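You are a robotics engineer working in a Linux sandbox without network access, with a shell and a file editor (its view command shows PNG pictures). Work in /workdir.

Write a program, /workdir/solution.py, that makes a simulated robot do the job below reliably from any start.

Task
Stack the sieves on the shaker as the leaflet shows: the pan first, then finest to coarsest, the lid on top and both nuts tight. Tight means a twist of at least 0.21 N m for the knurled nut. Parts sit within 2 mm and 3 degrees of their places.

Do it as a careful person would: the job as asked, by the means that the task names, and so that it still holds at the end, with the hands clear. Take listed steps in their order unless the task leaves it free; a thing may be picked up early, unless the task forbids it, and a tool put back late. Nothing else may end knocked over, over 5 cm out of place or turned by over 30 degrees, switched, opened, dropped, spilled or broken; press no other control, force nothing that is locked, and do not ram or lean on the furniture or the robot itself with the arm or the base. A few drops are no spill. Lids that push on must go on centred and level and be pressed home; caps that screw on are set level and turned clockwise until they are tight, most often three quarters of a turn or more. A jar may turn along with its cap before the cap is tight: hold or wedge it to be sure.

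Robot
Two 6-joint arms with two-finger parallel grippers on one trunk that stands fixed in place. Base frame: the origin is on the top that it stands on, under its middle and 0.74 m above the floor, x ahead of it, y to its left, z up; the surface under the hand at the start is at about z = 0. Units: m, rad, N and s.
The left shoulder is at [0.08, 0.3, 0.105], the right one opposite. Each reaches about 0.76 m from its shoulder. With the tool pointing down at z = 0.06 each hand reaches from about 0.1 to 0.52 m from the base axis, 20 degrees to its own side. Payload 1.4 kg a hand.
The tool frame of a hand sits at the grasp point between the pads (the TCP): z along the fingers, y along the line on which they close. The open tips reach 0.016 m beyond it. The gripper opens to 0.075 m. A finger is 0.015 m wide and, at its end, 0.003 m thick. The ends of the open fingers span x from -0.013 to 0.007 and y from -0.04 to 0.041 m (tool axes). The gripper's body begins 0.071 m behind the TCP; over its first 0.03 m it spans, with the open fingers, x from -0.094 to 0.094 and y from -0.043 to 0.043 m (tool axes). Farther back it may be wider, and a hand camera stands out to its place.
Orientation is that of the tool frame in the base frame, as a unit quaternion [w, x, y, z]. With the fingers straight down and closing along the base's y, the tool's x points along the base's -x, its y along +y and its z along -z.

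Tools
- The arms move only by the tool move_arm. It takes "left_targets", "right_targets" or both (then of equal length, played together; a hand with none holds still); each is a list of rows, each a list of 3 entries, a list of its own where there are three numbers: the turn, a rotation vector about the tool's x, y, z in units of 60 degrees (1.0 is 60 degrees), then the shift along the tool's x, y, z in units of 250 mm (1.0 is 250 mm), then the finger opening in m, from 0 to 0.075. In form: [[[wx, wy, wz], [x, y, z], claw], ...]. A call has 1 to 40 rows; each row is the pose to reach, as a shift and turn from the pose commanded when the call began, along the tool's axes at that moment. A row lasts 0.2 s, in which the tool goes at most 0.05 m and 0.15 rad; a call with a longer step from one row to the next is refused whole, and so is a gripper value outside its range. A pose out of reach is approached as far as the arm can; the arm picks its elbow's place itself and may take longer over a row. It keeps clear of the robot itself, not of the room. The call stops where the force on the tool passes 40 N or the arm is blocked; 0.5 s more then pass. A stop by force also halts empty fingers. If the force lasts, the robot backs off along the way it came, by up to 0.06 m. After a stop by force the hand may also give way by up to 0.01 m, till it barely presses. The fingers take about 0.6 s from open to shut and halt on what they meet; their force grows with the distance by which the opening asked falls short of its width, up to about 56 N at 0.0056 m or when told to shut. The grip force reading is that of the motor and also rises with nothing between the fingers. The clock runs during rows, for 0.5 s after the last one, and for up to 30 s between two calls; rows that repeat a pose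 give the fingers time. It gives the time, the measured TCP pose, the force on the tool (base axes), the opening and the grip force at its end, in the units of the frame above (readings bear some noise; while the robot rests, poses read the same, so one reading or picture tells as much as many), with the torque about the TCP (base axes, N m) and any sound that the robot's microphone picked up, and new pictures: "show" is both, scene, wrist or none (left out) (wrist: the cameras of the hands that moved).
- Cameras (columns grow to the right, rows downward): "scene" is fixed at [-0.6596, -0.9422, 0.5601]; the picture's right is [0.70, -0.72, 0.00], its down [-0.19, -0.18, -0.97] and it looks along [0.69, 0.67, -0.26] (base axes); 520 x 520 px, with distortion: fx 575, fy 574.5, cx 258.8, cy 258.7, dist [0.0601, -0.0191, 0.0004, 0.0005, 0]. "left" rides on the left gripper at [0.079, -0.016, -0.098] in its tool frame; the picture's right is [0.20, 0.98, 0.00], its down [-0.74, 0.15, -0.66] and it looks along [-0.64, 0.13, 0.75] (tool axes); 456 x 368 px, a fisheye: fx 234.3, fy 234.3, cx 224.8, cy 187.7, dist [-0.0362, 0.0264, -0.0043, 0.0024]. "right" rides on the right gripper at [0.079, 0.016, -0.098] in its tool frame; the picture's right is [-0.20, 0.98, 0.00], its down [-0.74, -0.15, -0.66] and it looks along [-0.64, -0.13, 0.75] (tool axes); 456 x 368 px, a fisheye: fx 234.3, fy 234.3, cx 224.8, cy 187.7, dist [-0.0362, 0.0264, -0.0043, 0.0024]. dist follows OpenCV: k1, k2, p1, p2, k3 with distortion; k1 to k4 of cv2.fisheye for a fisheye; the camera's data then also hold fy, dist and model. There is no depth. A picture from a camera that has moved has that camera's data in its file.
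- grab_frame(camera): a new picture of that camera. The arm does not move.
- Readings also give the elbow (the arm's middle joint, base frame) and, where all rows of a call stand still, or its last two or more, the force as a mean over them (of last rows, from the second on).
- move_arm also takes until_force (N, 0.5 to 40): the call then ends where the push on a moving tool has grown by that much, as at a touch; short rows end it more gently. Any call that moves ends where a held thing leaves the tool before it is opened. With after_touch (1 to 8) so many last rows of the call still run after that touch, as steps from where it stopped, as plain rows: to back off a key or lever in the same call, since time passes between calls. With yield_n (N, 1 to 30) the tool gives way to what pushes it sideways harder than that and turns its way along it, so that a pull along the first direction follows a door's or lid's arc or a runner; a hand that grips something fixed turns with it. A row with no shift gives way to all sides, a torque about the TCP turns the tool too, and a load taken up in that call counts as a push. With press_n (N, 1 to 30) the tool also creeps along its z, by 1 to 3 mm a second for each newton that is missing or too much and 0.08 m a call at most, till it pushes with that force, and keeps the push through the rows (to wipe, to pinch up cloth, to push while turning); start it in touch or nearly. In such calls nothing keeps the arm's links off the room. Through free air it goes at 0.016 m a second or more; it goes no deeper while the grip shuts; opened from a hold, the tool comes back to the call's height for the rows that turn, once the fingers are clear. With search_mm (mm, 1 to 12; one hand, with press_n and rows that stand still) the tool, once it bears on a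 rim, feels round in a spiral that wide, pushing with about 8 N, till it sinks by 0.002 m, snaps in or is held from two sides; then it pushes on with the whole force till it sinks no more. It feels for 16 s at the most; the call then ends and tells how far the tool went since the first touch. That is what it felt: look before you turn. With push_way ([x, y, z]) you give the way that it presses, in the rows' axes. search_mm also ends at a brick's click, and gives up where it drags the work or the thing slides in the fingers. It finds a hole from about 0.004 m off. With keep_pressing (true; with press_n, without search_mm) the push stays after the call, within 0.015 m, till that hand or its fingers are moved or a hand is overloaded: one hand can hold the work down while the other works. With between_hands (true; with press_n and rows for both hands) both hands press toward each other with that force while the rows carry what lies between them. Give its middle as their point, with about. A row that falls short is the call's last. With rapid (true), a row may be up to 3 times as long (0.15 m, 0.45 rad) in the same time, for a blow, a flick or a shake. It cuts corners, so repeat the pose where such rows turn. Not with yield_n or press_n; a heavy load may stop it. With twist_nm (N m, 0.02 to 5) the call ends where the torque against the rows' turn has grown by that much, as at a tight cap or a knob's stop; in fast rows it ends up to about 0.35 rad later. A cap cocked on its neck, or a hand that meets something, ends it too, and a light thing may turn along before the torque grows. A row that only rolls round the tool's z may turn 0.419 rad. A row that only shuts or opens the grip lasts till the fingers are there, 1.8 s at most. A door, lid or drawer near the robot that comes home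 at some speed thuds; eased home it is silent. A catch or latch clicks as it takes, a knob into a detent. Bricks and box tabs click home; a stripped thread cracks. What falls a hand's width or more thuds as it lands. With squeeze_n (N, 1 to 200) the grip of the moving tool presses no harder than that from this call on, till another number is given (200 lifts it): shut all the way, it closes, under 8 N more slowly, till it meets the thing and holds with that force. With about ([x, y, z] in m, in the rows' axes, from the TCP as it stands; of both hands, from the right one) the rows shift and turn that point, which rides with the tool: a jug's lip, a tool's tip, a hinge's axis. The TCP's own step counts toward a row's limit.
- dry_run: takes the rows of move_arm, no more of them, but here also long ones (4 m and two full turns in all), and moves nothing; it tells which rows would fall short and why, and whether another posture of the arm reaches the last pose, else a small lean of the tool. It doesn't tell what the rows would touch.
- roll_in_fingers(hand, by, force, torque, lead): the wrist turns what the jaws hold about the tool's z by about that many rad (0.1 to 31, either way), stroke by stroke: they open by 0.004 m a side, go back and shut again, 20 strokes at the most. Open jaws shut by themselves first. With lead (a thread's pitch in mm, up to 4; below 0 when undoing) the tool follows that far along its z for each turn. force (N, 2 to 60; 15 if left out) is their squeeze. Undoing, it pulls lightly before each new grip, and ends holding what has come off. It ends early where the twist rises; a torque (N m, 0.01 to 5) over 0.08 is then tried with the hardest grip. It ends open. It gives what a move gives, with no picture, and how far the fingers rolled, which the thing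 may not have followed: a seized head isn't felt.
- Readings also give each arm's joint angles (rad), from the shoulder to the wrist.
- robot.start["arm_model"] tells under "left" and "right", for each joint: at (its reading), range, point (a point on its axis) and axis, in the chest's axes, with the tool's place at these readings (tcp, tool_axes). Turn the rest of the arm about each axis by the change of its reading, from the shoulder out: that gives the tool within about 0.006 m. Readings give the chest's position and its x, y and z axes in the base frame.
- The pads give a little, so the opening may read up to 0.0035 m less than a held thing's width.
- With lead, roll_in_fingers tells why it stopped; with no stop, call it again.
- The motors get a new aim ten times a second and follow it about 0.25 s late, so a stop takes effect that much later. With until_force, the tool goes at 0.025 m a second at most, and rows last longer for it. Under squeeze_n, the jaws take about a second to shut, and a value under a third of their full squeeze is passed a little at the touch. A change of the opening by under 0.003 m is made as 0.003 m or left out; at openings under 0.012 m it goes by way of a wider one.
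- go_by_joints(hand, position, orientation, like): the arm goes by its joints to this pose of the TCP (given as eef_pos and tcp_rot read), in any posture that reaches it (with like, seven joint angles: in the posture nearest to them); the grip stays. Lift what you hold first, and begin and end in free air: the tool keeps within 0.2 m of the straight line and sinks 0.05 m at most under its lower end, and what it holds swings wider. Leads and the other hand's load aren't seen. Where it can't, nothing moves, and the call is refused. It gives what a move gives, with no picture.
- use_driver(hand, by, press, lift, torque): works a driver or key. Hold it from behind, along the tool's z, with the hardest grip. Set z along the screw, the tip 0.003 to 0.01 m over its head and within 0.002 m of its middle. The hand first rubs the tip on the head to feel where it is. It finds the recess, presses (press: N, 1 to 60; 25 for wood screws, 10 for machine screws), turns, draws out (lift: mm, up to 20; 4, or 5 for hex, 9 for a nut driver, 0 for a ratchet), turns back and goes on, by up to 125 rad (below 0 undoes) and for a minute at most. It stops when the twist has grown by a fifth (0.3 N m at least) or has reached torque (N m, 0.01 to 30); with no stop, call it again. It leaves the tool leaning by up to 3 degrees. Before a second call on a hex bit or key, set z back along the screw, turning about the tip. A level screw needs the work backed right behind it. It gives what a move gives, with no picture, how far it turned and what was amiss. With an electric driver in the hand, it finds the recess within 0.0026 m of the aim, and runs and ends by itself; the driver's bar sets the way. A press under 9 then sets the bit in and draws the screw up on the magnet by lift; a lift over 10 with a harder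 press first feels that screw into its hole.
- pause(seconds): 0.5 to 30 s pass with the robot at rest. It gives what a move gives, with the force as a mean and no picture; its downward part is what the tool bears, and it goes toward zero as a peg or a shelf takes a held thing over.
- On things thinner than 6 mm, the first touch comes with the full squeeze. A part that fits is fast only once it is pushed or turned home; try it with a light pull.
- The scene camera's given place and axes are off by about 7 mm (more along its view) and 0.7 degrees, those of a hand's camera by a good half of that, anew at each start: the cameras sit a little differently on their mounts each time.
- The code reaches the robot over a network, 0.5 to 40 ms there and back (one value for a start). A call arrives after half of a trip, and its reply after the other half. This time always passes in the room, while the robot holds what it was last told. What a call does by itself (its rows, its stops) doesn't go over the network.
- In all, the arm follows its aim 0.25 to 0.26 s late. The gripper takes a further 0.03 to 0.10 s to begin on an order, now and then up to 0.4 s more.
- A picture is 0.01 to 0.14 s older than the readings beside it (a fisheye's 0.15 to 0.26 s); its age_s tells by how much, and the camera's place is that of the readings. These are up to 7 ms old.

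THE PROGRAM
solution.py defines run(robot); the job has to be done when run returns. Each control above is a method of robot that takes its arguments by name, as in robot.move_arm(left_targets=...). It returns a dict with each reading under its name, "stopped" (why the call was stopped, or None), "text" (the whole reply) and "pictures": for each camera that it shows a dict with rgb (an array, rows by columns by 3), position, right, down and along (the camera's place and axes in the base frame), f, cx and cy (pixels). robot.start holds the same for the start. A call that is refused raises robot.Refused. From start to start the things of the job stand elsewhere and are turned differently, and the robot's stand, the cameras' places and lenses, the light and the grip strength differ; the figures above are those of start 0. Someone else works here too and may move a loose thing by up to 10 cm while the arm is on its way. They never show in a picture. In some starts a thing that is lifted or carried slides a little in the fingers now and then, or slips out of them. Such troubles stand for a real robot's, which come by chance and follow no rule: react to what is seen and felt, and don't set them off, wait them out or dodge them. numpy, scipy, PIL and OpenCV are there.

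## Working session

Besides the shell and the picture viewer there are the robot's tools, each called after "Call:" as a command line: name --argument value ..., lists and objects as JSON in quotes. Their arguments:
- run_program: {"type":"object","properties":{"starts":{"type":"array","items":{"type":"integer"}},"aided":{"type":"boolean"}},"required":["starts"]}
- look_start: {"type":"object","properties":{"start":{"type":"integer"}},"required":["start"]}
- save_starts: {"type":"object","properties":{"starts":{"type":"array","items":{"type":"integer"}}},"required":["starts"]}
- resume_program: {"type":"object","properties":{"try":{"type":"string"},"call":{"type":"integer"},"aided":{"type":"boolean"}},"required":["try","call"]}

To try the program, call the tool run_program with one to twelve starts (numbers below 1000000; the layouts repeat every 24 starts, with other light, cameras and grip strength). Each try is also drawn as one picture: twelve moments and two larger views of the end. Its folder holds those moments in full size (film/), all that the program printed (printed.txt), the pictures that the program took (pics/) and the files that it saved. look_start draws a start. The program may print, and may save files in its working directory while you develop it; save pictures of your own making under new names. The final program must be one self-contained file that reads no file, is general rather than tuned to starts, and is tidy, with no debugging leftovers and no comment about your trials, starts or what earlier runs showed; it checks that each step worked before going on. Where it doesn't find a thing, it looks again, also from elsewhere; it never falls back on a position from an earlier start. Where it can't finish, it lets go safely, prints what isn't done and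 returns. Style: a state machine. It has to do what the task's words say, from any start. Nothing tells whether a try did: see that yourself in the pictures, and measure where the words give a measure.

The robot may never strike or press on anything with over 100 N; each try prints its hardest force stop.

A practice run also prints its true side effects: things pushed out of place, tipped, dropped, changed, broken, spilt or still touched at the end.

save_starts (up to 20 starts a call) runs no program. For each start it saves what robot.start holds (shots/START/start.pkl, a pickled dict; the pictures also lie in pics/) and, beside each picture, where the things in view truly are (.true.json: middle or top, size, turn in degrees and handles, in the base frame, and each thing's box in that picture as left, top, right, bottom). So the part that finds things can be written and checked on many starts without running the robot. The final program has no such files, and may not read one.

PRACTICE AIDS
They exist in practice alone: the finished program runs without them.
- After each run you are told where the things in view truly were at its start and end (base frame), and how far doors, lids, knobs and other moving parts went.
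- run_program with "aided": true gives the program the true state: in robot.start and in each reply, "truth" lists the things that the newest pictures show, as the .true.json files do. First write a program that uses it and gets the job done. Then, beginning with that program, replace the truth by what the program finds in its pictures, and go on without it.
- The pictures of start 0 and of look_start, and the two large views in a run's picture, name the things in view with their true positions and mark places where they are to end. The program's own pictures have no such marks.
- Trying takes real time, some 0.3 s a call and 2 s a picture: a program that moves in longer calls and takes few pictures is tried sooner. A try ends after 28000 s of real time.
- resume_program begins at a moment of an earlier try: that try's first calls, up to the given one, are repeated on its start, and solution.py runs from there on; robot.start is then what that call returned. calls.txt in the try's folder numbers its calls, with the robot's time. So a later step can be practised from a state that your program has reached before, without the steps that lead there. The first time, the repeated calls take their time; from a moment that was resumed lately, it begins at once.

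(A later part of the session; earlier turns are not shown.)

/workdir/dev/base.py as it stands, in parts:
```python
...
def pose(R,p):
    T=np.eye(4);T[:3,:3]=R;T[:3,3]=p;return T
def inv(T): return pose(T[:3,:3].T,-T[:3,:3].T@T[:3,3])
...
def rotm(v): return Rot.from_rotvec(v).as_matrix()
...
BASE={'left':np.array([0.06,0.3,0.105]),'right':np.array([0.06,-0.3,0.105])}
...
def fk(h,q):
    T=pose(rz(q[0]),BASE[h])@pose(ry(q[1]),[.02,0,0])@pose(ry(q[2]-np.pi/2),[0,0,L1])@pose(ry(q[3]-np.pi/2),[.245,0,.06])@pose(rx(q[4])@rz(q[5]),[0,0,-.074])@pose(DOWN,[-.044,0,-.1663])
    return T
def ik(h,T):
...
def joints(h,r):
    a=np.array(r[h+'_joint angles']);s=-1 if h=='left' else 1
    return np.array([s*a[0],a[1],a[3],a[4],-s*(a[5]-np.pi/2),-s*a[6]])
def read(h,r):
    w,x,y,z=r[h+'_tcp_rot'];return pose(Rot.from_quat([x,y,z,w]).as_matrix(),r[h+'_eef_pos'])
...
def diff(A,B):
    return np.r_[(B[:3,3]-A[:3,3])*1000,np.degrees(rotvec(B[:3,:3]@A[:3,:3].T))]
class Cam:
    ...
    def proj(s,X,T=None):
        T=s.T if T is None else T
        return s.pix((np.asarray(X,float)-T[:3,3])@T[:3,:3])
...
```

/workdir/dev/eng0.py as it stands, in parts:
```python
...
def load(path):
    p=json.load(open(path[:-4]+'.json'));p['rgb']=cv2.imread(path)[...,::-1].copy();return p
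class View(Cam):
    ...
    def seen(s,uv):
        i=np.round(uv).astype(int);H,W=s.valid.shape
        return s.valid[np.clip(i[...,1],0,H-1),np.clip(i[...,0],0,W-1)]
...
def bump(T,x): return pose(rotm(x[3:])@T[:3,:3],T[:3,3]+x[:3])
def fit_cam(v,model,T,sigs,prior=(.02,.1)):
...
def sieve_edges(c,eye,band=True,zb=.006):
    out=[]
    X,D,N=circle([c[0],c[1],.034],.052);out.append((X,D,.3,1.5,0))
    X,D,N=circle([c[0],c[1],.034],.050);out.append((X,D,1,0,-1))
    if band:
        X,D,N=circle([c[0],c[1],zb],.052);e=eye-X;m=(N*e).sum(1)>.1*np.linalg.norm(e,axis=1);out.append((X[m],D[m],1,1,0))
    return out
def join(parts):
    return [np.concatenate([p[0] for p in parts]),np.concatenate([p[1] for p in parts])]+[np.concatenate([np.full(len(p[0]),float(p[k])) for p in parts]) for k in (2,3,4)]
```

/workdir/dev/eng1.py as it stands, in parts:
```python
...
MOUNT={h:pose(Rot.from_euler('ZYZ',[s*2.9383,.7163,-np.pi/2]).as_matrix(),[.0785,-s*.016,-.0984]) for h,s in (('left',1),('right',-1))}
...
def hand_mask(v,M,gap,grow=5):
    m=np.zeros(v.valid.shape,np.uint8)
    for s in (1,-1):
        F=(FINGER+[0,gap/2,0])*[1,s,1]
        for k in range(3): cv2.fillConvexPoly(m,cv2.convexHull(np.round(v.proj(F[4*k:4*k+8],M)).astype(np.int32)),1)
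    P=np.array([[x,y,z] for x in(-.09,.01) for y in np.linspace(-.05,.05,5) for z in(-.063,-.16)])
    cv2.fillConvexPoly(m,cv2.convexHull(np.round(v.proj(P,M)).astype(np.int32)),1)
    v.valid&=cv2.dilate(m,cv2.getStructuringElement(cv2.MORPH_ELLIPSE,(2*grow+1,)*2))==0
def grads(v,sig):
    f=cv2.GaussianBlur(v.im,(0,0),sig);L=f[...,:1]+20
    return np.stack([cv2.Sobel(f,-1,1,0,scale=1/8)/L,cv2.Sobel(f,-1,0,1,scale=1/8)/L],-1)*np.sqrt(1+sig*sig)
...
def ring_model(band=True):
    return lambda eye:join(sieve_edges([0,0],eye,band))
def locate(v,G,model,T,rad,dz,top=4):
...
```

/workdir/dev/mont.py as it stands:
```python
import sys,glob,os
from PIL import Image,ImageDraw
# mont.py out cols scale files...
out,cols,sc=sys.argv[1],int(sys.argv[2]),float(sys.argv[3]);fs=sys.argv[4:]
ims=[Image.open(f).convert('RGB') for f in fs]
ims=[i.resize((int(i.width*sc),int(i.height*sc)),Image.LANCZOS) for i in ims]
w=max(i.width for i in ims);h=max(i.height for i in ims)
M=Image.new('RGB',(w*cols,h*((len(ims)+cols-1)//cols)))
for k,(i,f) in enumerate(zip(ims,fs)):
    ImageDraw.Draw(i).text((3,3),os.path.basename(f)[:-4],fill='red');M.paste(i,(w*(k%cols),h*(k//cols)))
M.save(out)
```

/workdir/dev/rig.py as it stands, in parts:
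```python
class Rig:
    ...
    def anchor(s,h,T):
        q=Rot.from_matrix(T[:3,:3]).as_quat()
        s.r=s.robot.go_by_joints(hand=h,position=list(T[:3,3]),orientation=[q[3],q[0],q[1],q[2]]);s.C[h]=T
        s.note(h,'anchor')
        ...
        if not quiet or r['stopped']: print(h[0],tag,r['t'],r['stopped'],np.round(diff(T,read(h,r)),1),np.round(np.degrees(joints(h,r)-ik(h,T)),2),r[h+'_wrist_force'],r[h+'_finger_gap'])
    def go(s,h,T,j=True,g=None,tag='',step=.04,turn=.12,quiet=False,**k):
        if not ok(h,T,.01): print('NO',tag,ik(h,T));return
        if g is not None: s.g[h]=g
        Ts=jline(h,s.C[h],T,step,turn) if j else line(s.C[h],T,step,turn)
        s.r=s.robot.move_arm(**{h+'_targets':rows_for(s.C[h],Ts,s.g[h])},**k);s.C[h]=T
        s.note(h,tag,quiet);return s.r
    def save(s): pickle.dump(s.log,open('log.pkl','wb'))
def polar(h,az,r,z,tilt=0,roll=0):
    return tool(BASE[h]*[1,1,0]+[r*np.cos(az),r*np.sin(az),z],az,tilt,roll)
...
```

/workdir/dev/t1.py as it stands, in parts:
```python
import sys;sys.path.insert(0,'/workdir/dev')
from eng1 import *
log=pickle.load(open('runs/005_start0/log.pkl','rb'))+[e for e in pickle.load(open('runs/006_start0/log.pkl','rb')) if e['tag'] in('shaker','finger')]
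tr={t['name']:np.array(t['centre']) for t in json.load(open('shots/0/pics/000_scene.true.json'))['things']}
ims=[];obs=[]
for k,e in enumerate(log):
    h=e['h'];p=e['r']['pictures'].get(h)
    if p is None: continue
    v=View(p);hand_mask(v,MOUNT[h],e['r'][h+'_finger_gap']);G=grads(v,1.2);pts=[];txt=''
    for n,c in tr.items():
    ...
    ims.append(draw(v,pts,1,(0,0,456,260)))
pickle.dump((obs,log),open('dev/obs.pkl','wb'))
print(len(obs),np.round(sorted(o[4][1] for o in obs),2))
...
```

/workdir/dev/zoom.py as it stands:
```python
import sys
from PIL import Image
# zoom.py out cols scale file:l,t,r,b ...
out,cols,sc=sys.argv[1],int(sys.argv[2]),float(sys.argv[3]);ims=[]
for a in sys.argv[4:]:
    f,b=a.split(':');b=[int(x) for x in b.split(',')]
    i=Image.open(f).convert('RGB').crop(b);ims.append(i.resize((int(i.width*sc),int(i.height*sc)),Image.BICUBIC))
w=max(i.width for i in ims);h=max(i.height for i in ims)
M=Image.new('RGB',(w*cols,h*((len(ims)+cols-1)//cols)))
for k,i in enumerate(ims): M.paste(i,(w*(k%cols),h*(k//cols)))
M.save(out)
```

View /workdir/view/a.png

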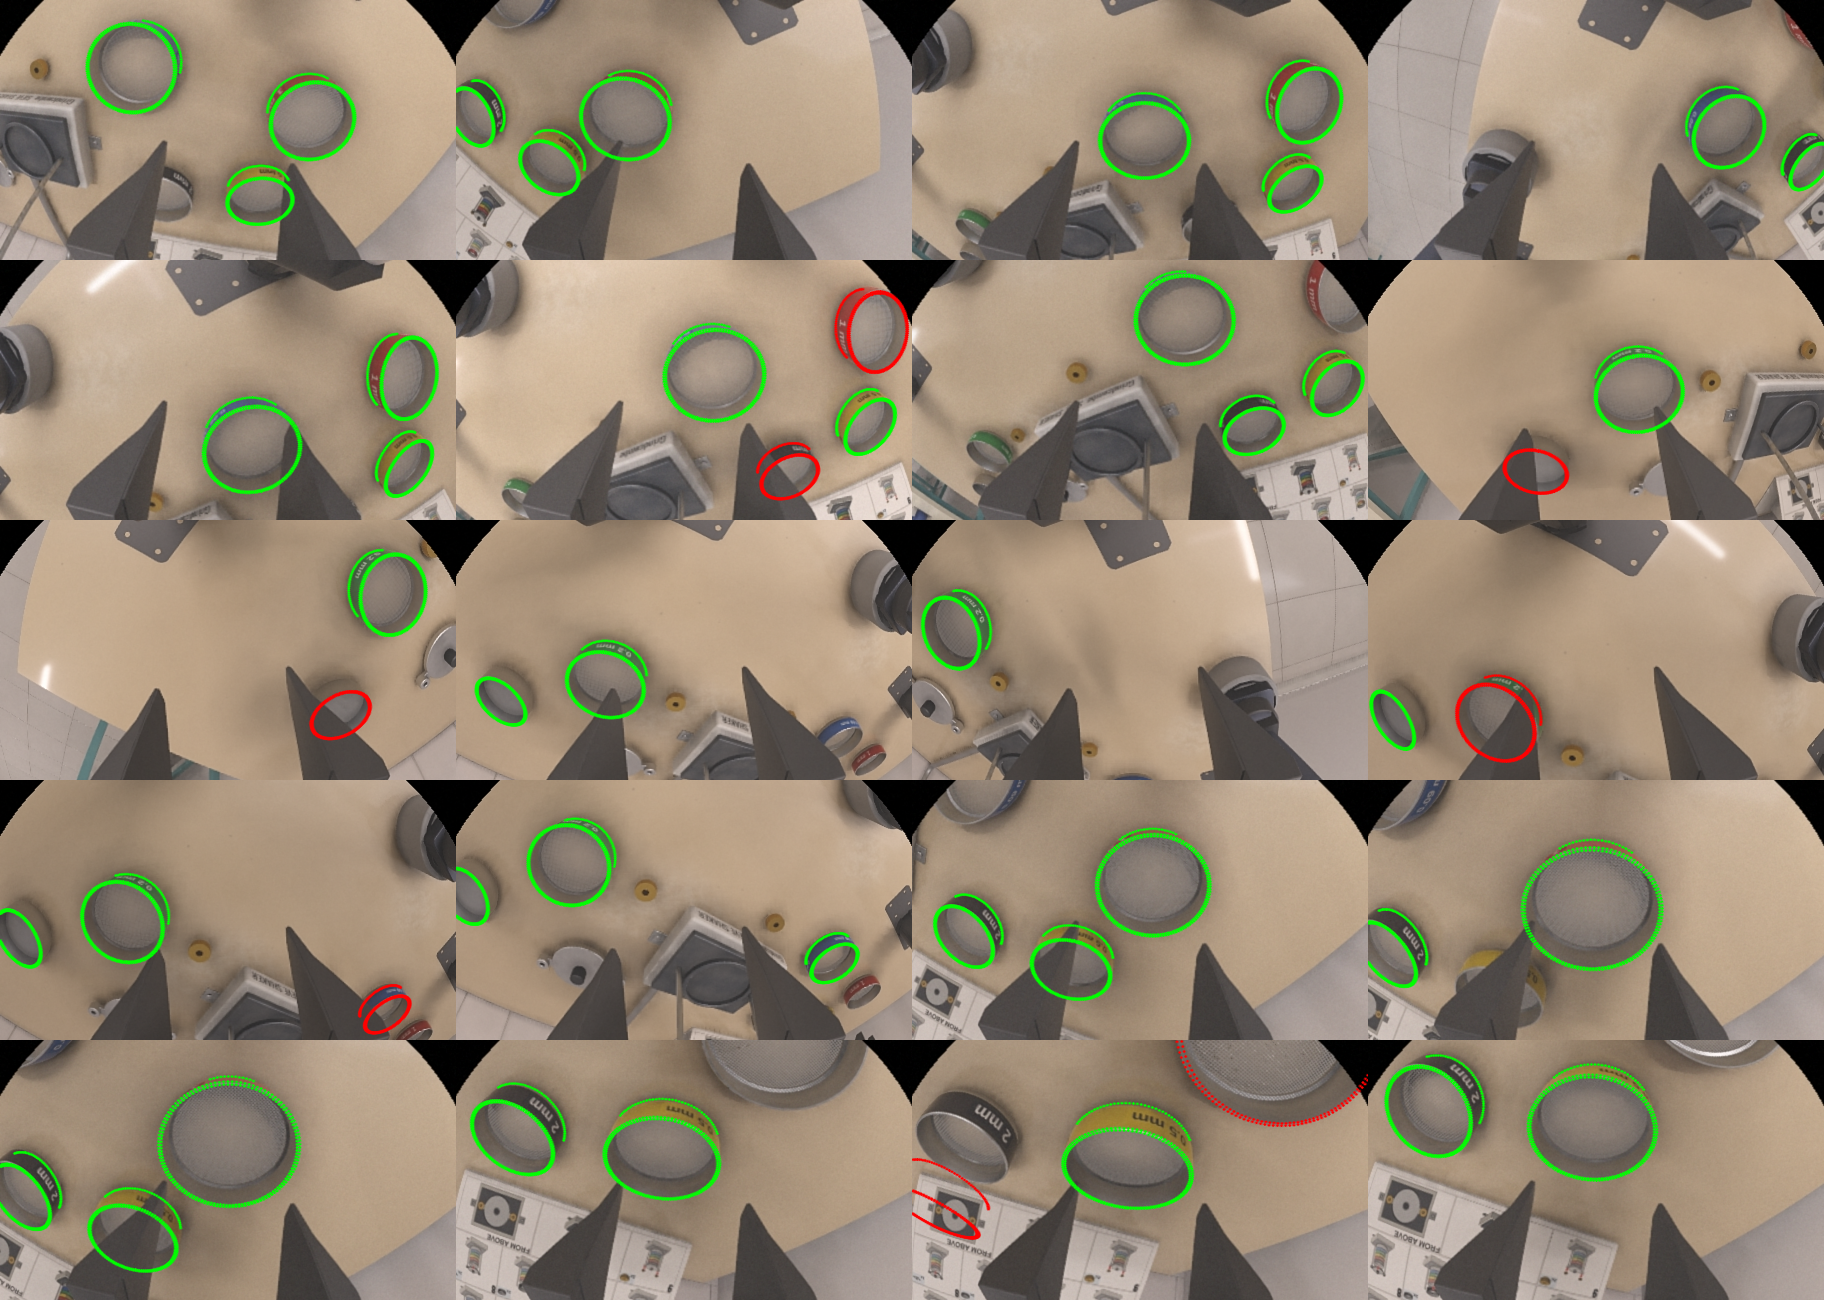

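```bash
cd /workdir; cat > dev/t4.py <<'E'
import sys;sys.path.insert(0,'/workdir/dev')
from eng1 import *
from scipy.optimize import least_squares
obs,log=pickle.load(open('dev/obs.pkl','rb'))
tr={t['name']:np.array(t['centre']) for t in json.load(open('shots/0/pics/000_scene.true.json'))['things']}
out=[]
for k in sorted(set(o[0] for o in obs)):
    O=[o for o in obs if o[0]==k and o[4][1]>.5]
    if len(O)<2: continue
    e=log[k];h=e['h'];v=View(e['r']['pictures'][h]);hand_mask(v,MOUNT[h],e['r'][h+'_finger_gap'])
    def res(x):
        Ti=inv(bump(v.T,x));r=[x/np.repeat([.03,.1],3)]
        for o in O:
            T=o[4][0];w,U=np.linalg.eigh(o[4][3]);Q=Ti@pose(np.eye(3),o[3]*[1,1,0])
            r.append(np.sqrt(np.maximum(w,0))*(U.T@np.r_[Q[:3,3]-T[:3,3],np.cross(T[:3,2],Q[:3,2])]))
        return np.concatenate(r)
    T=bump(v.T,least_squares(res,np.zeros(6),loss='soft_l1',x_scale=.01).x)
    model=lambda eye:join(sum([sieve_edges(o[3],eye,'pan' not in o[2]) for o in O],[]))
    T,w,n,sd=fit_cam(v,model,T,[1.5,1.5,1,1,.8,.8])
    A=read(h,e['r']);B=T@inv(MOUNT[h]);q=ik(h,A);qb=ik(h,B)
    print(k,h[0],len(O),np.round(np.degrees(q)),np.round(diff(A,B),1),np.round(np.degrees(qb-q),1) if qb is not None else '',round(w/n,2))
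    out.append((k,h,A,T,sd,w/n))
pickle.dump(out,open('dev/cams.pkl','wb'))
E
python3 dev/t4.py
```

```text
2 l 3 [ -1. -16. 109.  86.  -1.   1.] [23.8 -4.2  4.4 -0.7 -4.   2.3] [-0.2  1.7 -2.8 -3.  -0.5  2.5] 0.67
3 l 3 [ 45. -17. 111.  86.  -0.   1.] [ 8.7 -0.6  1.9  1.6 -2.8 -0.6] [-1.3 -1.4  0.1 -1.8 -0.8  0.7] 0.61
4 l 3 [-39. -17. 110.  86.  -1.  -1.] [ 1.6 -2.3  0.2 -2.3 -2.7  5.9] [ 1.1 -2.6  1.2 -2.2  0.   4.9] 0.65
5 l 2 [-79. -17. 111.  86.  -0.  -1.] [-14.8 -10.9   2.   -2.1  -0.1   2.4] [-4.2  0.  -0.8 -1.4 -0.1  6.6] 0.59
6 l 3 [-41.  -2. 112.  87.   0.   1.] [-10.4 -16.1  -0.8  -3.1  -4.2  -0.7] [-5.3 -3.8  1.6 -3.  -0.5  4.6] 0.64
7 l 2 [-40.  -2.  99.  84.  -0.   0.] [-13.6  -3.2  -7.3  -0.3  -0.5   2.5] [-2.2 -2.5  3.9 -2.   0.1  4.7] 0.7
8 l 3 [-40.  -3.  91.  83.  -1.   0.] [-11.6  -4.3  -9.5  -0.1   0.2   2.4] [-2.1 -1.7  3.8 -2.1  0.5  4.5] 0.65
12 r 2 [ 40. -17. 110.  86.   0.   0.] [ 2.4 -0.1  0.6  1.2 -0.8 -0.7] [-1.  -0.8  0.2 -0.8  0.4  0.3] 0.7
15 r 2 [40. -2. 99. 84.  0. -0.] [-13.5   0.  -11.   -1.6   2.    2.7] [ 2.4 -0.2  3.2 -0.5  0.1  0.3] 0.72
16 r 3 [40. -2. 90. 83.  0. -0.] [ -9.9   3.4 -14.2  -1.6   1.    2.7] [ 2.5 -0.2  3.6 -1.6 -0.5  0.3] 0.7
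18 l 3 [ 26.  -5. 109.  76.   0.   0.] [  6.6 -11.2   7.4   0.7  -3.4  -0.9] [-2.6 -2.8  0.3 -0.9 -0.7  1.7] 0.64
19 l 2 [ 26.  -3. 121.  64.   0.   0.] [ 3.4  2.4 17.5  0.7 -3.1  2.8] [ 1.1 -2.8 -2.   1.8 -0.8  1.7] 0.64
20 l 3 [ 26.  -3. 110.  72.   0.   0.] [  1.8   3.1 -17.8   0.6  -3.1   2.8] [ 1.4 -1.9  5.4 -6.6 -0.7  1.5] 0.64
21 l 2 [ 14.  -1. 110.  49.   0.  -0.] [-17.8   4.1   7.4  -1.3   0.2   3.9] [ 2.2 -3.2  1.2  2.5 -0.5  2. ] 0.67
23 l 2 [14. 14. 90. 67.  0. -0.] [ 5.9  4.3  0.6  0.6 -6.6  2.6] [ 1.  -4.7  5.8 -7.7 -0.7  1.7] 0.71
25 l 2 [-54.  16.  92.  73.  -0.  -0.] [ 1.9  6.6  6.7 -2.9 -2.   5.7] [ 1.7 -4.4  3.4 -2.6 -0.1  4. ] 0.66
38 l 3 [-0.  5. 90. 83. -1.  1.] [ 1.4 -3.5  2.1 -0.7 -3.6  2.4] [ 0.  -2.9  2.2 -2.9 -0.6  2.4] 0.63
39 l 3 [-0.  5. 90. 83. -1.  1.] [ 1.5 -3.8  1.9 -0.6 -3.7  2.5] [-0.1 -3.   2.3 -3.  -0.5  2.6] 0.62
40 l 3 [-0.  5. 90. 83. -1.  1.] [ 1.4 -3.8  1.8 -0.5 -3.7  2.4] [-0.1 -3.   2.4 -3.1 -0.4  2.6] 0.64
41 l 3 [-0.  5. 91. 83. -0.  1.] [ 1.7 -4.2  1.8 -0.5 -3.7  2.4] [-0.2 -3.   2.3 -3.1 -0.4  2.7] 0.64
42 l 3 [-0.  5. 91. 83. -0.  0.] [ 1.5 -4.1  1.6 -0.4 -3.8  2.6] [-0.3 -3.1  2.4 -3.1 -0.3  2.8] 0.66
43 r 2 [ 0.  5. 91. 84.  0. -0.] [ 0.6  4.8 -2.5  0.6 -2.3  2.8] [ 1.  -2.   2.4 -2.7  0.6  1.8] 0.74
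44 r 2 [ 0.  5. 91. 84.  0. -0.] [ 0.9  4.7 -2.3  0.5 -2.1  2.8] [ 1.  -1.7  2.1 -2.4  0.5  1.7] 0.76
45 r 2 [ 0.  5. 91. 84.  0. -0.] [ 1.   4.7 -2.3  0.5 -2.   2.8] [ 1.  -1.7  2.1 -2.4  0.6  1.7] 0.76
46 r 2 [ 0.  5. 91. 84.  0. -0.] [ 1.   4.8 -2.3  0.5 -2.   2.8] [ 1.  -1.7  2.  -2.4  0.5  1.7] 0.75
47 r 2 [ 0.  5. 91. 84.  0. -0.] [ 1.   4.8 -2.3  0.5 -2.   2.8] [ 1.1 -1.6  2.  -2.3  0.5  1.7] 0.76
48 l 3 [-42.  -2.  99.  84.  -1.  -1.] [ 1.9  0.1  0.5 -2.4 -2.7  5.6] [ 1.2 -3.   2.1 -2.8  0.1  4.4] 0.67
49 l 3 [-42.  17.  76.  92.  -1.   1.] [-3.3 -9.3 -4.1 -4.1 -4.5  2.2] [-1.3 -5.1  6.1 -7.2  0.   3.5] 0.62
50 l 3 [-42.   1. 108.  58.  -1.   0.] [-8.  -5.6 10.5  0.4  0.8  2.6] [-1.6  0.2 -2.6  3.3  0.7  4.2] 0.63
51 l 2 [-42.   1.  85.  73.  -1.   1.] [ -8.7 -10.1 -13.4  -1.7  -0.7   3. ] [-2.3 -2.3  5.8 -5.2  1.2  5.2] 0.61
55 l 3 [-42.  -1.  98.  83.   0.   0.] [ -0.5 -13.4   3.8  -3.2  -3.5   2.6] [-1.9 -2.2  0.7 -3.1  0.3  4.5] 0.65
56 r 2 [45. -2. 99. 84.  1.  0.] [ 5.1 -3.1 -2.4  1.  -0.8 -0.7] [-1.5 -0.9  1.2 -1.6  0.2  0.8] 0.73
57 r 2 [45. 17. 76. 91.  1. -1.] [ 0.2 10.7 -9.1  2.7 -2.4  2.8] [ 1.6 -1.9  3.8 -5.5  0.2  1.3] 0.68
58 r 2 [ 45.   1. 109.  58.   1.  -0.] [-3.8  7.6  8.2 -3.8  3.7  2.4] [ 1.6  5.4 -7.6  7.5  0.2  0.8] 0.63
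```

```bash
cd /workdir
cat dev/base.py dev/rig.py > solution.py; cat >> solution.py <<'E'
def run(robot):
    g=Rig(robot);h='left'
    g.anchor(h,polar(h,0,.25,.16))
    T=polar(h,0,.25,.14,.12);q=ik(h,T);S=np.array([1,1,-1,-1,1,1])
    g.go(h,fk(h,q-np.radians(12)*S),quiet=True)
    for d in [-3,0,3,4,5]+list(np.arange(4.5,-7.01,-.75))+list(np.arange(-6,4,.75)):
        g.go(h,fk(h,q+np.radians(d)*S),tag='sweep',quiet=True,show='wrist')
    g.save()
E
```

```text
(no output)
```

Call:
run_program --starts '[0]'

```text
start 0: the program ran to its end; ended at 30 s after 37 calls; force stops 0; side effects: none; picture: runs/007_start0/film.png
truly, at the start (base frame, m): sieve pan middle [0.405, -0.407, 0.017], turned 177.0 degrees; blue sieve middle [0.236, 0.183, 0.017], turned -61.0 degrees; green sieve middle [0.299, -0.246, 0.017], turned -84.0 degrees; yellow sieve middle [0.392, 0.381, 0.017], turned -91.0 degrees; red sieve middle [0.248, 0.393, 0.017], turned -2.0 degrees; black sieve middle [0.432, 0.231, 0.017], turned -131.0 degrees; clamp lid middle [0.486, -0.186, 0.019], turned 100.0 degrees; knurled nut middle [0.3, -0.147, 0.008], turned -75.0 degrees; knurled nut middle [0.25, 0.032, 0.008], turned -48.0 degrees; leaflet middle [0.67, 0.312, 0.133], turned -90.0 degrees
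truly, at the end (base frame, m): sieve pan middle [0.405, -0.407, 0.017], turned 177.0 degrees; blue sieve middle [0.236, 0.183, 0.017], turned -61.0 degrees; green sieve middle [0.299, -0.246, 0.017], turned -84.0 degrees; yellow sieve middle [0.392, 0.381, 0.017], turned -91.0 degrees; red sieve middle [0.248, 0.393, 0.017], turned -2.0 degrees; black sieve middle [0.432, 0.231, 0.017], turned -131.0 degrees; clamp lid middle [0.486, -0.186, 0.019], turned 100.0 degrees; knurled nut middle [0.3, -0.147, 0.008], turned -75.0 degrees; knurled nut middle [0.25, 0.032, 0.008], turned -48.0 degrees; leaflet middle [0.67, 0.312, 0.133], turned -90.0 degrees
l anchor 1.0 None [ 8.2 -4.3  4.9 -0.6 -2.1  0.2] [-0.52  0.2  -1.59 -0.59 -0.62  0.57] [-0.5, -0.8, 1.3] 0.0749
```

```bash
cd /workdir; cat >> dev/eng1.py <<'E'
from scipy.optimize import least_squares
def true_cam(v,tr,T=None,wide=1.):
    T0=v.T if T is None else T;G=grads(v,1.2);O=[]
    for n,c in tr.items():
        if 'sieve' not in n: continue
        T=inv(T0)@pose(np.eye(3),c*[1,1,0]);d=np.linalg.norm(T[:3,3]);m=ring_model('pan' not in n)
        if d>.5 or v.seen(v.proj(m(np.zeros(3))[0],inv(T))).mean()<.5: continue
        r=locate(v,G,m,T,wide*(.015+d*.09),wide*d*.12)
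        if r[1]>.5: O.append((n,c,r))
    if len(O)<2: return None,0
    def res(x):
        Ti=inv(bump(T0,x));r=[x/np.repeat([.03,.1],3)]
        for n,c,o in O:
            T=o[0];w,U=np.linalg.eigh(o[3]);Q=Ti@pose(np.eye(3),c*[1,1,0])
            r.append(np.sqrt(np.maximum(w,0))*(U.T@np.r_[Q[:3,3]-T[:3,3],np.cross(T[:3,2],Q[:3,2])]))
        return np.concatenate(r)
    T=bump(T0,least_squares(res,np.zeros(6),loss='soft_l1',x_scale=.01).x)
    T,w,n,sd=fit_cam(v,lambda eye:join(sum([sieve_edges(c,eye,'pan' not in n) for n,c,o in O],[])),T,[1.5,1.5,1,1,.8,.8])
    return T,len(O)+w/n
E
cat > dev/t5.py <<'E'
import sys;sys.path.insert(0,'/workdir/dev')
from eng1 import *
log=pickle.load(open(sys.argv[1]+'/log.pkl','rb'))
tr={t['name']:np.array(t['centre']) for t in json.load(open('shots/0/pics/000_scene.true.json'))['things']}
h='left';S=[e for e in log if e['tag']=='sweep'];q0=ik(h,S[1]['C']);E=np.eye(4);out=[]
for e in S:
    v=View(e['r']['pictures'][h]);hand_mask(v,MOUNT[h],.075)
    T,n=true_cam(v,tr)
    if T is None: continue
    q=joints(h,e['r']);qt=ik(h,T@inv(MOUNT[h]));c=ik(h,e['C']);out.append((c,q,qt))
    print('%5.2f'%np.degrees(c-q0)[0],np.round(np.degrees(q-c),1),np.round(np.degrees(qt-q),1),round(n,2))
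pickle.dump(out,open('dev/sweep.pkl','wb'))
E
python3 dev/t5.py $(ls -d runs/*|tail -1)
```

```text
-3.00 [-0.4 -0.8  1.8  1.  -1.2 -1.2] [-1.4 -4.3  2.8 -1.1 -1.8  1.2] 3.63
 0.00 [-0.5 -0.9  1.6  0.9 -1.1 -0.9] [-1.3 -3.9  2.9 -1.4 -1.3  1.6] 4.62
 3.00 [-0.5 -0.9  1.5  0.9 -1.  -0.9] [-1.1 -3.9  3.1 -1.7 -1.5  1.8] 3.62
 4.00 [-0.5 -0.8  1.7  0.7 -1.  -0.8] [-0.7 -3.8  2.7 -2.1 -0.9  2. ] 3.6
 5.00 [-0.3 -0.7  1.5  0.8 -1.1 -1. ] [-0.5 -3.7  2.9 -2.2 -0.9  2.1] 3.63
 4.50 [ 0.1 -0.2  0.8  0.2 -0.5 -0.3] [ 0.2 -2.9  2.2 -2.7 -0.5  2.4] 3.65
 3.75 [ 0.5  0.6  0.2 -0.6  0.2  0.4] [ 0.5 -3.   2.2 -2.8 -0.4  2.5] 3.64
 3.00 [ 0.6  0.9 -0.5 -0.9  0.7  0.5] [ 0.9 -2.2  1.5 -2.4 -0.3  2.7] 2.67
 2.25 [ 0.6  0.6 -0.5 -1.   1.   0.7] [ 0.7 -2.4  1.7 -3.1  0.   2.8] 3.64
 1.50 [ 0.7  0.8 -0.8 -0.8  0.6  0.7] [ 0.7 -2.6  1.8 -3.2  0.4  2.9] 3.62
 0.75 [ 0.9  0.9 -0.8 -0.8  0.4  0.2] [ 0.4 -2.8  2.  -3.   0.1  3. ] 3.62
 0.00 [ 0.6  1.3 -1.4 -0.6  0.8  0.6] [ 0.5 -2.8  1.9 -3.3  0.1  3. ] 3.61
-0.75 [ 0.5  0.9 -0.9 -0.8  0.9  0.9] [ 0.7 -2.3  1.3 -2.8  0.   2.8] 3.62
-1.50 [ 0.6  0.9 -1.  -0.7  0.8  0.7] [ 0.8 -2.2  1.4 -3.   0.   2.9] 3.62
-2.25 [ 0.6  0.8 -0.8 -0.8  0.7  0.6] [ 0.5 -2.2  1.3 -2.9  0.2  3.2] 3.61
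-3.00 [ 0.4  1.1 -1.  -0.6  0.8  0.8] [ 0.4 -2.9  1.8 -2.9  0.   2.9] 4.62
-3.75 [ 0.4  0.9 -1.1 -0.7  0.8  0.8] [ 0.4 -2.6  1.7 -3.1  0.4  3.2] 4.62
-4.50 [ 0.4  1.  -1.2 -0.7  0.8  0.9] [ 0.5 -2.7  1.7 -3.1  0.2  3.1] 4.63
-5.25 [ 0.2  0.6 -0.8 -0.9  1.   1.1] [ 0.7 -2.3  1.2 -2.8 -0.   2.9] 3.62
-6.00 [ 0.6  0.4 -0.5 -0.9  0.9  0.9] [ 0.3 -2.4  1.3 -3.   0.1  3.1] 3.64
-6.75 [ 0.3  0.9 -0.9 -0.8  1.   1.1] [ 0.5 -2.9  1.4 -2.9  0.   3. ] 3.63
-6.00 [-0.2 -0.  -0.1  0.   0.3  0.3] [-0.3 -3.2  1.9 -2.5 -0.3  2.7] 3.63
-5.25 [-0.4 -0.2  0.6  0.8 -0.4 -0.4] [-0.6 -3.4  1.9 -2.5 -0.4  2.6] 3.62
-4.50 [-0.6 -0.7  1.1  1.  -0.6 -0.7] [-0.7 -3.5  2.1 -2.1 -0.9  2.3] 3.63
-3.75 [-0.7 -0.5  1.   1.1 -0.8 -0.8] [-0.6 -3.7  2.4 -2.1 -0.8  2.3] 3.63
-3.00 [-0.4 -0.4  1.   1.2 -0.7 -0.8] [-0.8 -3.6  2.4 -2.2 -0.8  2.2] 3.63
-2.25 [-0.4 -1.   1.4  0.8 -0.8 -0.7] [-0.4 -3.1  2.  -1.9 -0.7  2.3] 4.61
-1.50 [-0.1 -0.7  1.   1.  -1.  -1.1] [-0.6 -3.7  2.6 -2.2 -0.9  2.3] 4.63
-0.75 [-0.3 -1.   1.4  0.8 -0.7 -0.9] [-0.5 -3.3  2.2 -2.  -1.   2.1] 4.61
 0.00 [-0.3 -0.7  1.2  1.  -0.9 -0.9] [ 0.2 -2.7  1.4 -1.6 -1.4  2.1] 2.66
 0.75 [-0.3 -0.7  1.1  0.9 -0.9 -0.9] [ 0.3 -2.7  1.5 -1.4 -1.6  2. ] 2.68
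 1.50 [-0.3 -0.6  1.2  0.8 -1.  -0.9] [-0.4 -3.4  2.3 -2.1 -0.8  2.3] 3.62
 2.25 [-0.4 -0.9  1.4  0.7 -0.9 -0.9] [-0.3 -3.   2.3 -2.4 -0.7  2.4] 3.62
 3.00 [-0.4 -0.7  0.9  1.1 -1.  -0.8] [-0.2 -3.4  2.6 -2.5 -0.8  2.1] 3.62
 3.75 [-0.5 -0.9  1.3  1.  -0.9 -0.8] [-0.3 -3.2  2.3 -2.2 -1.   2.1] 3.62
```

```bash
cd /workdir; sed -i 's/quiet=False,\*\*k):/quiet=False,hold=0,**k):/; s/^        s.r=s.robot.move_arm(/        Ts=Ts+[T]*hold\n        s.r=s.robot.move_arm(/' dev/rig.py; cat dev/base.py dev/rig.py > solution.py; cat >> solution.py <<'E'
def run(robot):
    g=Rig(robot);h='left'
    g.anchor(h,polar(h,0,.25,.16))
    T=polar(h,0,.25,.14,.12);q=ik(h,T);S=np.array([1,1,-1,-1,1,1])
    g.go(h,fk(h,q-np.radians(12)*S),quiet=True)
    for d in [-3,0,3,4,3.25,2.5,1.75,1,0,-2,-4,-3,-2,-1,0]:
        g.go(h,fk(h,q+np.radians(d)*S),tag='sweep',quiet=True,show='wrist',hold=3)
    for az,r,z,tl,ro in [(0,.15,.16,0,0),(.6,.2,.16,0,0),(-.6,.2,.16,0,0),(0,.3,.1,.3,0),(0,.33,.2,.4,0),(0,.36,.12,0,0),(0.1,.4,.12,0,0),(0.1,.38,.14,0.1,.8),(0.,.33,.14,0.1,-.8),(0.2,.3,.14,0.1,-1.5),(0.,.3,.14,0.1,1.5),(0.,.3,.1,0.6,0),(0.,.3,.25,0.45,0),(0,.25,.14,.12,0)]:
        g.go(h,polar(h,az,r,z,tl,ro),tag='sweep',quiet=True,show='wrist',hold=3)
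    g.go(h,polar(h,0,.2,.16),quiet=True)
    g.anchor('right',polar('right',0,.25,.16))
    for h,az in (('left',-.743),('right',.793)):
        for da,rr,z,tl,ro in [(0,.22,.16,0,0),(0,.31,.16,0,0),(0,.3,.1,.3,0),(0,.3,.2,.3,0),(0,.32,.25,.45,0),(0,.35,.3,.6,0),(0,.35,.2,.6,0),(0,.3,.14,.8,0),(0,.22,.16,0,0)]:
            g.go(h,polar(h,az+da,rr,z,tl,ro),show='wrist',tag='shaker',quiet=True,hold=3,g=0 if z>.24 else .075)
        g.go(h,polar(h,0,.2,.16),quiet=True)
    g.save()
E
sed -i "s/print('%5.2f'%np.degrees(c-q0)\[0\],/print(np.round(np.degrees(c)),/" dev/t5.py
```

```text
(no output)
```

Call:
run_program --starts '[0]'

```text
start 0: the program ran to its end; ended at 99 s after 52 calls; force stops 0; side effects: none; picture: runs/008_start0/film.png
truly, at the start (base frame, m): sieve pan middle [0.405, -0.407, 0.017], turned 177.0 degrees; blue sieve middle [0.236, 0.183, 0.017], turned -61.0 degrees; green sieve middle [0.299, -0.246, 0.017], turned -84.0 degrees; yellow sieve middle [0.392, 0.381, 0.017], turned -91.0 degrees; red sieve middle [0.248, 0.393, 0.017], turned -2.0 degrees; black sieve middle [0.432, 0.231, 0.017], turned -131.0 degrees; clamp lid middle [0.486, -0.186, 0.019], turned 100.0 degrees; knurled nut middle [0.3, -0.147, 0.008], turned -75.0 degrees; knurled nut middle [0.25, 0.032, 0.008], turned -48.0 degrees; leaflet middle [0.67, 0.312, 0.133], turned -90.0 degrees
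truly, at the end (base frame, m): sieve pan middle [0.405, -0.407, 0.017], turned 177.0 degrees; blue sieve middle [0.236, 0.183, 0.017], turned -61.0 degrees; green sieve middle [0.299, -0.246, 0.017], turned -84.0 degrees; yellow sieve middle [0.392, 0.381, 0.017], turned -91.0 degrees; red sieve middle [0.248, 0.393, 0.017], turned -2.0 degrees; black sieve middle [0.432, 0.231, 0.017], turned -131.0 degrees; clamp lid middle [0.486, -0.186, 0.019], turned 100.0 degrees; knurled nut middle [0.3, -0.147, 0.008], turned -75.0 degrees; knurled nut middle [0.25, 0.032, 0.008], turned -48.0 degrees; leaflet middle [0.67, 0.312, 0.133], turned -90.0 degrees
l anchor 1.0 None [ 8.2 -4.1  5.3 -0.6 -2.1  0.2] [-0.4   0.2  -1.71 -0.54 -0.62  0.57] [-0.6, -0.8, 1.3] 0.0749
NO sweep [ 0.1     0.7472  0.817   1.5774 -0.      0.    ]
r anchor 61.6 None [ 6.1  2.9  4.5  0.5 -1.5 -0.3] [ 0.29  0.15 -1.42 -0.19  0.39 -0.52] [0.3, 0.3, 1.8] 0.0749
```

```bash
cd /workdir; python3 dev/t5.py $(ls -d runs/*|tail -1)
```

```text
[ -3.  -4. 105.  76.  -3.  -3.] [-0.3 -0.8  1.5  0.6 -0.5 -0.7] [-0.2 -3.1  2.  -2.5 -0.5  2.5] 4.62
[  0.  -1. 102.  73.  -0.   0.] [-0.7 -1.   1.6  0.4 -0.6 -0.2] [-0.  -2.7  1.8 -2.4 -0.5  2.5] 3.62
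[ 3.  2. 99. 70.  3.  3.] [-0.5 -0.8  1.5  0.7 -0.7 -0.5] [-0.1 -3.1  2.2 -2.7 -0.5  2.4] 3.62
[ 4.  3. 98. 69.  4.  4.] [-0.4 -0.8  1.7  0.6 -0.8 -0.6] [-0.  -3.   2.2 -2.7 -0.5  2.4] 3.63
[ 3.  2. 99. 70.  3.  3.] [ 0.1 -0.   0.9 -0.2 -0.1  0.1] [ 0.2 -2.9  2.1 -2.7 -0.3  2.5] 3.64
[ 3.  1. 99. 70.  2.  2.] [ 0.4  0.7  0.2 -0.8  0.5  0.7] [ 0.3 -3.   2.1 -2.7 -0.3  2.6] 3.63
[  2.   0. 100.  71.   2.   2.] [ 0.4  0.5 -0.4 -0.9  0.7  0.4] [ 0.3 -2.8  2.  -2.6 -0.2  2.7] 3.62
[  1.  -0. 101.  72.   1.   1.] [ 0.8  0.7 -0.5 -0.9  0.4  0.2] [ 0.3 -3.   2.1 -2.7 -0.2  2.7] 3.62
[  0.  -1. 102.  73.  -0.   0.] [ 0.6  0.5 -0.6 -0.7  0.6  0.4] [ 0.3 -2.8  1.9 -2.6 -0.2  2.7] 3.62
[ -2.  -3. 104.  75.  -2.  -2.] [ 0.7  0.6 -0.7 -0.7  0.5  0.5] [ 0.4 -2.6  1.4 -2.3 -0.4  2.7] 3.62
[ -4.  -5. 106.  77.  -4.  -4.] [ 0.7  0.6 -0.8 -0.7  0.5  0.4] [ 0.2 -3.   1.9 -2.5 -0.2  2.8] 4.62
[ -3.  -4. 105.  76.  -3.  -3.] [ 0.  -0.3  0.2  0.3 -0.3 -0.4] [-0.2 -3.1  2.  -2.5 -0.4  2.6] 4.63
[ -2.  -3. 104.  75.  -2.  -2.] [-0.4 -0.4  0.9  0.9 -0.7 -0.7] [-0.2 -3.1  2.  -2.6 -0.5  2.6] 4.63
[ -1.  -2. 103.  74.  -1.  -1.] [-0.3 -0.5  0.8  0.7 -0.5 -0.5] [ 0.7 -2.   0.7 -1.5 -1.3  2.2] 2.66
[  0.  -1. 102.  73.  -0.   0.] [-0.5 -0.6  1.2  0.8 -0.5 -0.4] [-0.  -2.8  1.7 -2.4 -0.5  2.5] 3.61
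[  0. -16. 111.  86.  -0.   0.] [-0.   0.5 -1.  -0.6 -0.5 -0.3] [-0.1 -2.8  1.2 -2.2 -0.5  2.3] 3.65
[ 34.  -6. 102.  84.  -0.   0.] [-0.9 -0.7  1.3  0.6 -0.1  0.8] [ 1.4 -2.1  1.1 -2.4 -0.9  1.1] 2.66
[-34.  -6. 102.  84.  -0.  -0.] [ 0.3 -0.4  0.8  0.6 -0.5 -0.2] [-1.5 -2.6  1.6 -2.4 -0.1  4.2] 3.65
[  0.   0. 110.  53.  -0.   0.] [ 0.1 -1.  -0.8  1.3 -0.1 -0.1] [ 0.  -2.8  1.6 -1.9 -0.6  2.4] 2.65
[ 0.  3. 85. 69. -0.  0.] [ 0.1 -0.8  1.  -0.6 -0.2 -0.1] [ 0.2 -2.7  1.6 -2.2 -0.6  2.3] 2.74
[ 0. 30. 67. 82. -0.  0.] [ 0.1 -1.1  1.8 -1.2 -0.2 -0.2] [ 0.1 -2.5  2.6 -3.1 -0.5  2.3] 2.73
[10. 27. 67. 80. -0. 41.] [-0.3  1.2  0.7  0.7  0.2 -0.8] [ 0.4 -2.9  3.2 -3.4 -0.2  1.7] 3.66
[ -5.  15.  84.  75.   1. -41.] [ 0.4  1.1 -0.7  0.7 -0.5  0.7] [ 0.4 -3.1  2.9 -3.  -1.1  2.6] 2.71
[  3.   2.  99.  73.   1. -77.] [-0.6  0.8 -0.7  0.8 -0.6  0.8] [ 0.5 -3.5  2.7 -2.5 -1.4  2.2] 3.65
[ 9.  2. 99. 73. -1. 77.] [-0.4  0.7 -0.6  0.6  0.8 -0.8] [ 1.1 -0.9 -0.5 -0.4 -0.5  1.3] 2.69
[  0. -15. 127.  34.  -0.   0.] [ 0.4  0.9 -1.   1.   0.1  0.6] [ 0.5 -3.4  1.5 -1.2 -0.6  2.4] 2.61
[ 0. -2. 78. 78. -0.  0.] [ 0.5 -1.   1.6 -1.3  0.   0.2] [ 0.  -2.5  1.  -1.9 -0.2  2.7] 2.74
[  0.  -1. 102.  73.  -0.   0.] [ 0.4 -0.6 -1.   0.9 -0.1  0.2] [ 0.3 -2.8  1.8 -2.3 -0.4  2.7] 3.62
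```

```bash
cd /workdir
cat > dev/t6.py <<'E'
import sys;sys.path.insert(0,'/workdir/dev')
from eng1 import *
log=pickle.load(open('runs/008_start0/log.pkl','rb'))
tr={t['name']:np.array(t['centre']) for t in json.load(open('shots/0/pics/000_scene.true.json'))['things']}
obs=[]
for k,e in enumerate(log):
    h=e['h'];p=e['r']['pictures'].get(h)
    if p is None: continue
    v=View(p);hand_mask(v,MOUNT[h],e['r'][h+'_finger_gap']);G=grads(v,1.2)
    for n,c in tr.items():
        if 'sieve' not in n: continue
        T=inv(v.T)@pose(np.eye(3),c*[1,1,0]);d=np.linalg.norm(T[:3,3]);m=ring_model('pan' not in n)
        if d>.5 or v.seen(v.proj(m(np.zeros(3))[0],inv(T))).mean()<.6: continue
        r=locate(v,G,m,T,.012+d*.07,d*.12)
        if r[1]>.52: obs.append(dict(k=k,h=h,n=n,c=c,T=r[0],H=r[3],s=r[1],q=ik(h,v.T@inv(MOUNT[h])),qj=joints(h,e['r']),qc=ik(h,e['C']),V=v.T,A=read(h,e['r'])))
pickle.dump(obs,open('dev/obs.pkl','wb'));print(len(obs))
E
python3 dev/t6.py
cat > dev/t7.py <<'E'
import sys;sys.path.insert(0,'/workdir/dev')
from eng1 import *
obs=pickle.load(open('dev/obs.pkl','rb'))
h='left';O=[o for o in obs if o['h']==h]
M=np.array([inv(o['A'])@o['V'] for o in O]);print('reported mount',M.mean(0)[:3,3],M.std(0)[:3,3])
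for o in O:
    w,U=np.linalg.eigh(o['H']);o['W']=np.sqrt(np.maximum(w,0))[:,None]*U.T
blocks=dict(off=(6,.05),bt=(3,.01),br=(3,.02),mt=(3,.005),mr=(3,.008),sag=(3,.03),play=(6,.005),scale=(6,.02),rad=(1,.01),obj=(12,.0003))
def cam(o,P):
    q=o['q'];a2=np.sin(q[1]);a3=np.sin(q[1]+q[2]-A2);a4=np.sin(q[1]+q[2]+q[3])
    d=P['off']+P['scale']*(q-[0,.2,1.6,1.2,0,0])+P['play']*np.clip((o['qj']-o['qc'])/.008,-1,1)
    d[1:4]+=P['sag']*[(a2+.8*a3+.3*a4)/1.5,a3+.4*a4,a4]
    T=fk(h,q+d);T[:3,3]-=BASE[h];T=pose(rotm(P['br']),BASE[h]+P['bt'])@T
    return T@bump(MOUNT[h],np.r_[P['mt'],P['mr']])
names=sorted(set(o['n'] for o in obs))
def run(use):
    def unpack(x):
        P={};i=0
        for k,(n,s) in blocks.items():
            if k in use: P[k]=x[i:i+n]*s;i+=n
            else: P[k]=np.zeros(n)
        return P
    def res(x):
        P=unpack(x);r=[];C={}
        for o in O:
            if o['k'] not in C: C[o['k']]=inv(cam(o,P))
            Q=C[o['k']]@pose(np.eye(3),o['c']*[1,1,0]+np.r_[P['obj'].reshape(6,2)[names.index(o['n'])],0]);T=o['T']
            r.append(o['W']@np.r_[Q[:3,3]*(1+P['rad'])-T[:3,3],np.cross(T[:3,2],Q[:3,2])])
        return np.concatenate(r+[x])
    n=sum(blocks[k][0] for k in use);r=least_squares(res,np.zeros(n),loss='soft_l1',max_nfev=25);P=unpack(r.x)
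    E=np.array([(cam(o,P)@o['T']@[0,0,.034,1])[:3]-o['c']-[0,0,.017] for o in O])*1000
    print(use,'cost',round(r.cost),'med err',np.round(np.median(np.abs(E),0),2))
    for k in use:
        if k!='obj': print('    ',k,np.round(P[k]*(1000 if k in('bt','mt') else 100 if k in('scale','rad') else 57.3),2))
    return P
b=['off','mt','mr','obj']
for u in (b,b+['bt'],b+['bt','play'],b+['bt','play','sag','rad'],b+['bt','play','sag','rad','br','scale']): run(u)
E
python3 dev/t7.py
```

```text
103
reported mount [ 0.0775 -0.0162 -0.0986] [0.0003 0.0005 0.0003]
['off', 'mt', 'mr', 'obj'] cost 1017 med err [9.95 1.82 3.18]
     off [ 0.45 -0.55  0.57 -2.29 -0.88  2.17]
     mt [ 0.12 -2.53 -1.62]
     mr [-0.37 -0.98 -0.  ]
['off', 'mt', 'mr', 'obj', 'bt'] cost 783 med err [1.83 1.46 2.27]
     off [ 0.17 -0.35  0.83 -2.98 -0.96  2.26]
     mt [-0.12 -2.8  -1.9 ]
     mr [-0.5 -0.8 -0. ]
     bt [-10.49   3.61   2.41]
['off', 'mt', 'mr', 'obj', 'bt', 'play'] cost 475 med err [1.58 1.27 2.16]
     off [ 0.01 -0.48  0.75 -3.03 -0.68  2.45]
     mt [-1.05 -2.5  -3.29]
     mr [-0.34 -0.53 -0.  ]
     bt [-11.02   3.76   0.56]
     play [0.19 0.05 0.02 0.06 0.13 0.08]
['off', 'mt', 'mr', 'obj', 'bt', 'play', 'sag', 'rad'] cost 446 med err [1.99 1.25 2.86]
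     off [-0.05 -1.94  1.34 -3.29 -0.59  2.52]
     mt [-2.33 -1.94  0.65]
     mr [-0.22 -0.35 -0.01]
     bt [-9.49  3.49  3.59]
     play [0.19 0.05 0.02 0.06 0.14 0.09]
     sag [1.28 0.15 0.69]
     rad [0.58]
['off', 'mt', 'mr', 'obj', 'bt', 'play', 'sag', 'rad', 'br', 'scale'] cost 387 med err [2.25 1.11 3.77]
     off [ 0.05 -0.46  1.16 -2.99 -0.6   2.52]
     mt [-2.62 -1.67  1.81]
     mr [-0.16 -0.34 -0.01]
     bt [-10.32   2.97   2.15]
     play [0.19 0.04 0.02 0.06 0.13 0.09]
     sag [0.26 0.04 0.46]
     rad [0.82]
     br [-0.02 -0.93  0.01]
     scale [ 0.03  0.19 -0.54 -1.04 -0.95 -0.13]
```

```bash
cd /workdir; cat > dev/t8.py <<'E'
import sys;sys.path.insert(0,'/workdir/dev')
from eng1 import *
log=pickle.load(open('runs/008_start0/log.pkl','rb'))
S=[e for e in log if e['tag']=='shaker']
im=lambda i,b,sc:cv2.resize(cv2.convertScaleAbs(S[i]['r']['pictures'][S[i]['h']]['rgb'][b[1]:b[3],b[0]:b[2],::-1],alpha=1.3),None,fx=sc,fy=sc,interpolation=cv2.INTER_CUBIC)
d=pickle.load(open('shots/17/start.pkl','rb'))['pictures']['left']['rgb']
a=cv2.resize(cv2.convertScaleAbs(d[0:190,90:360,::-1],alpha=1.3),None,fx=3,fy=3,interpolation=cv2.INTER_CUBIC)
cv2.imwrite('view/a.png',np.vstack([np.hstack([a,im(7,(110,10,380,200),3)]),np.hstack([im(5,(100,0,370,190),3),im(16,(90,10,360,200),3)])]))
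E
python3 dev/t8.py
```

```text
(no output)
```

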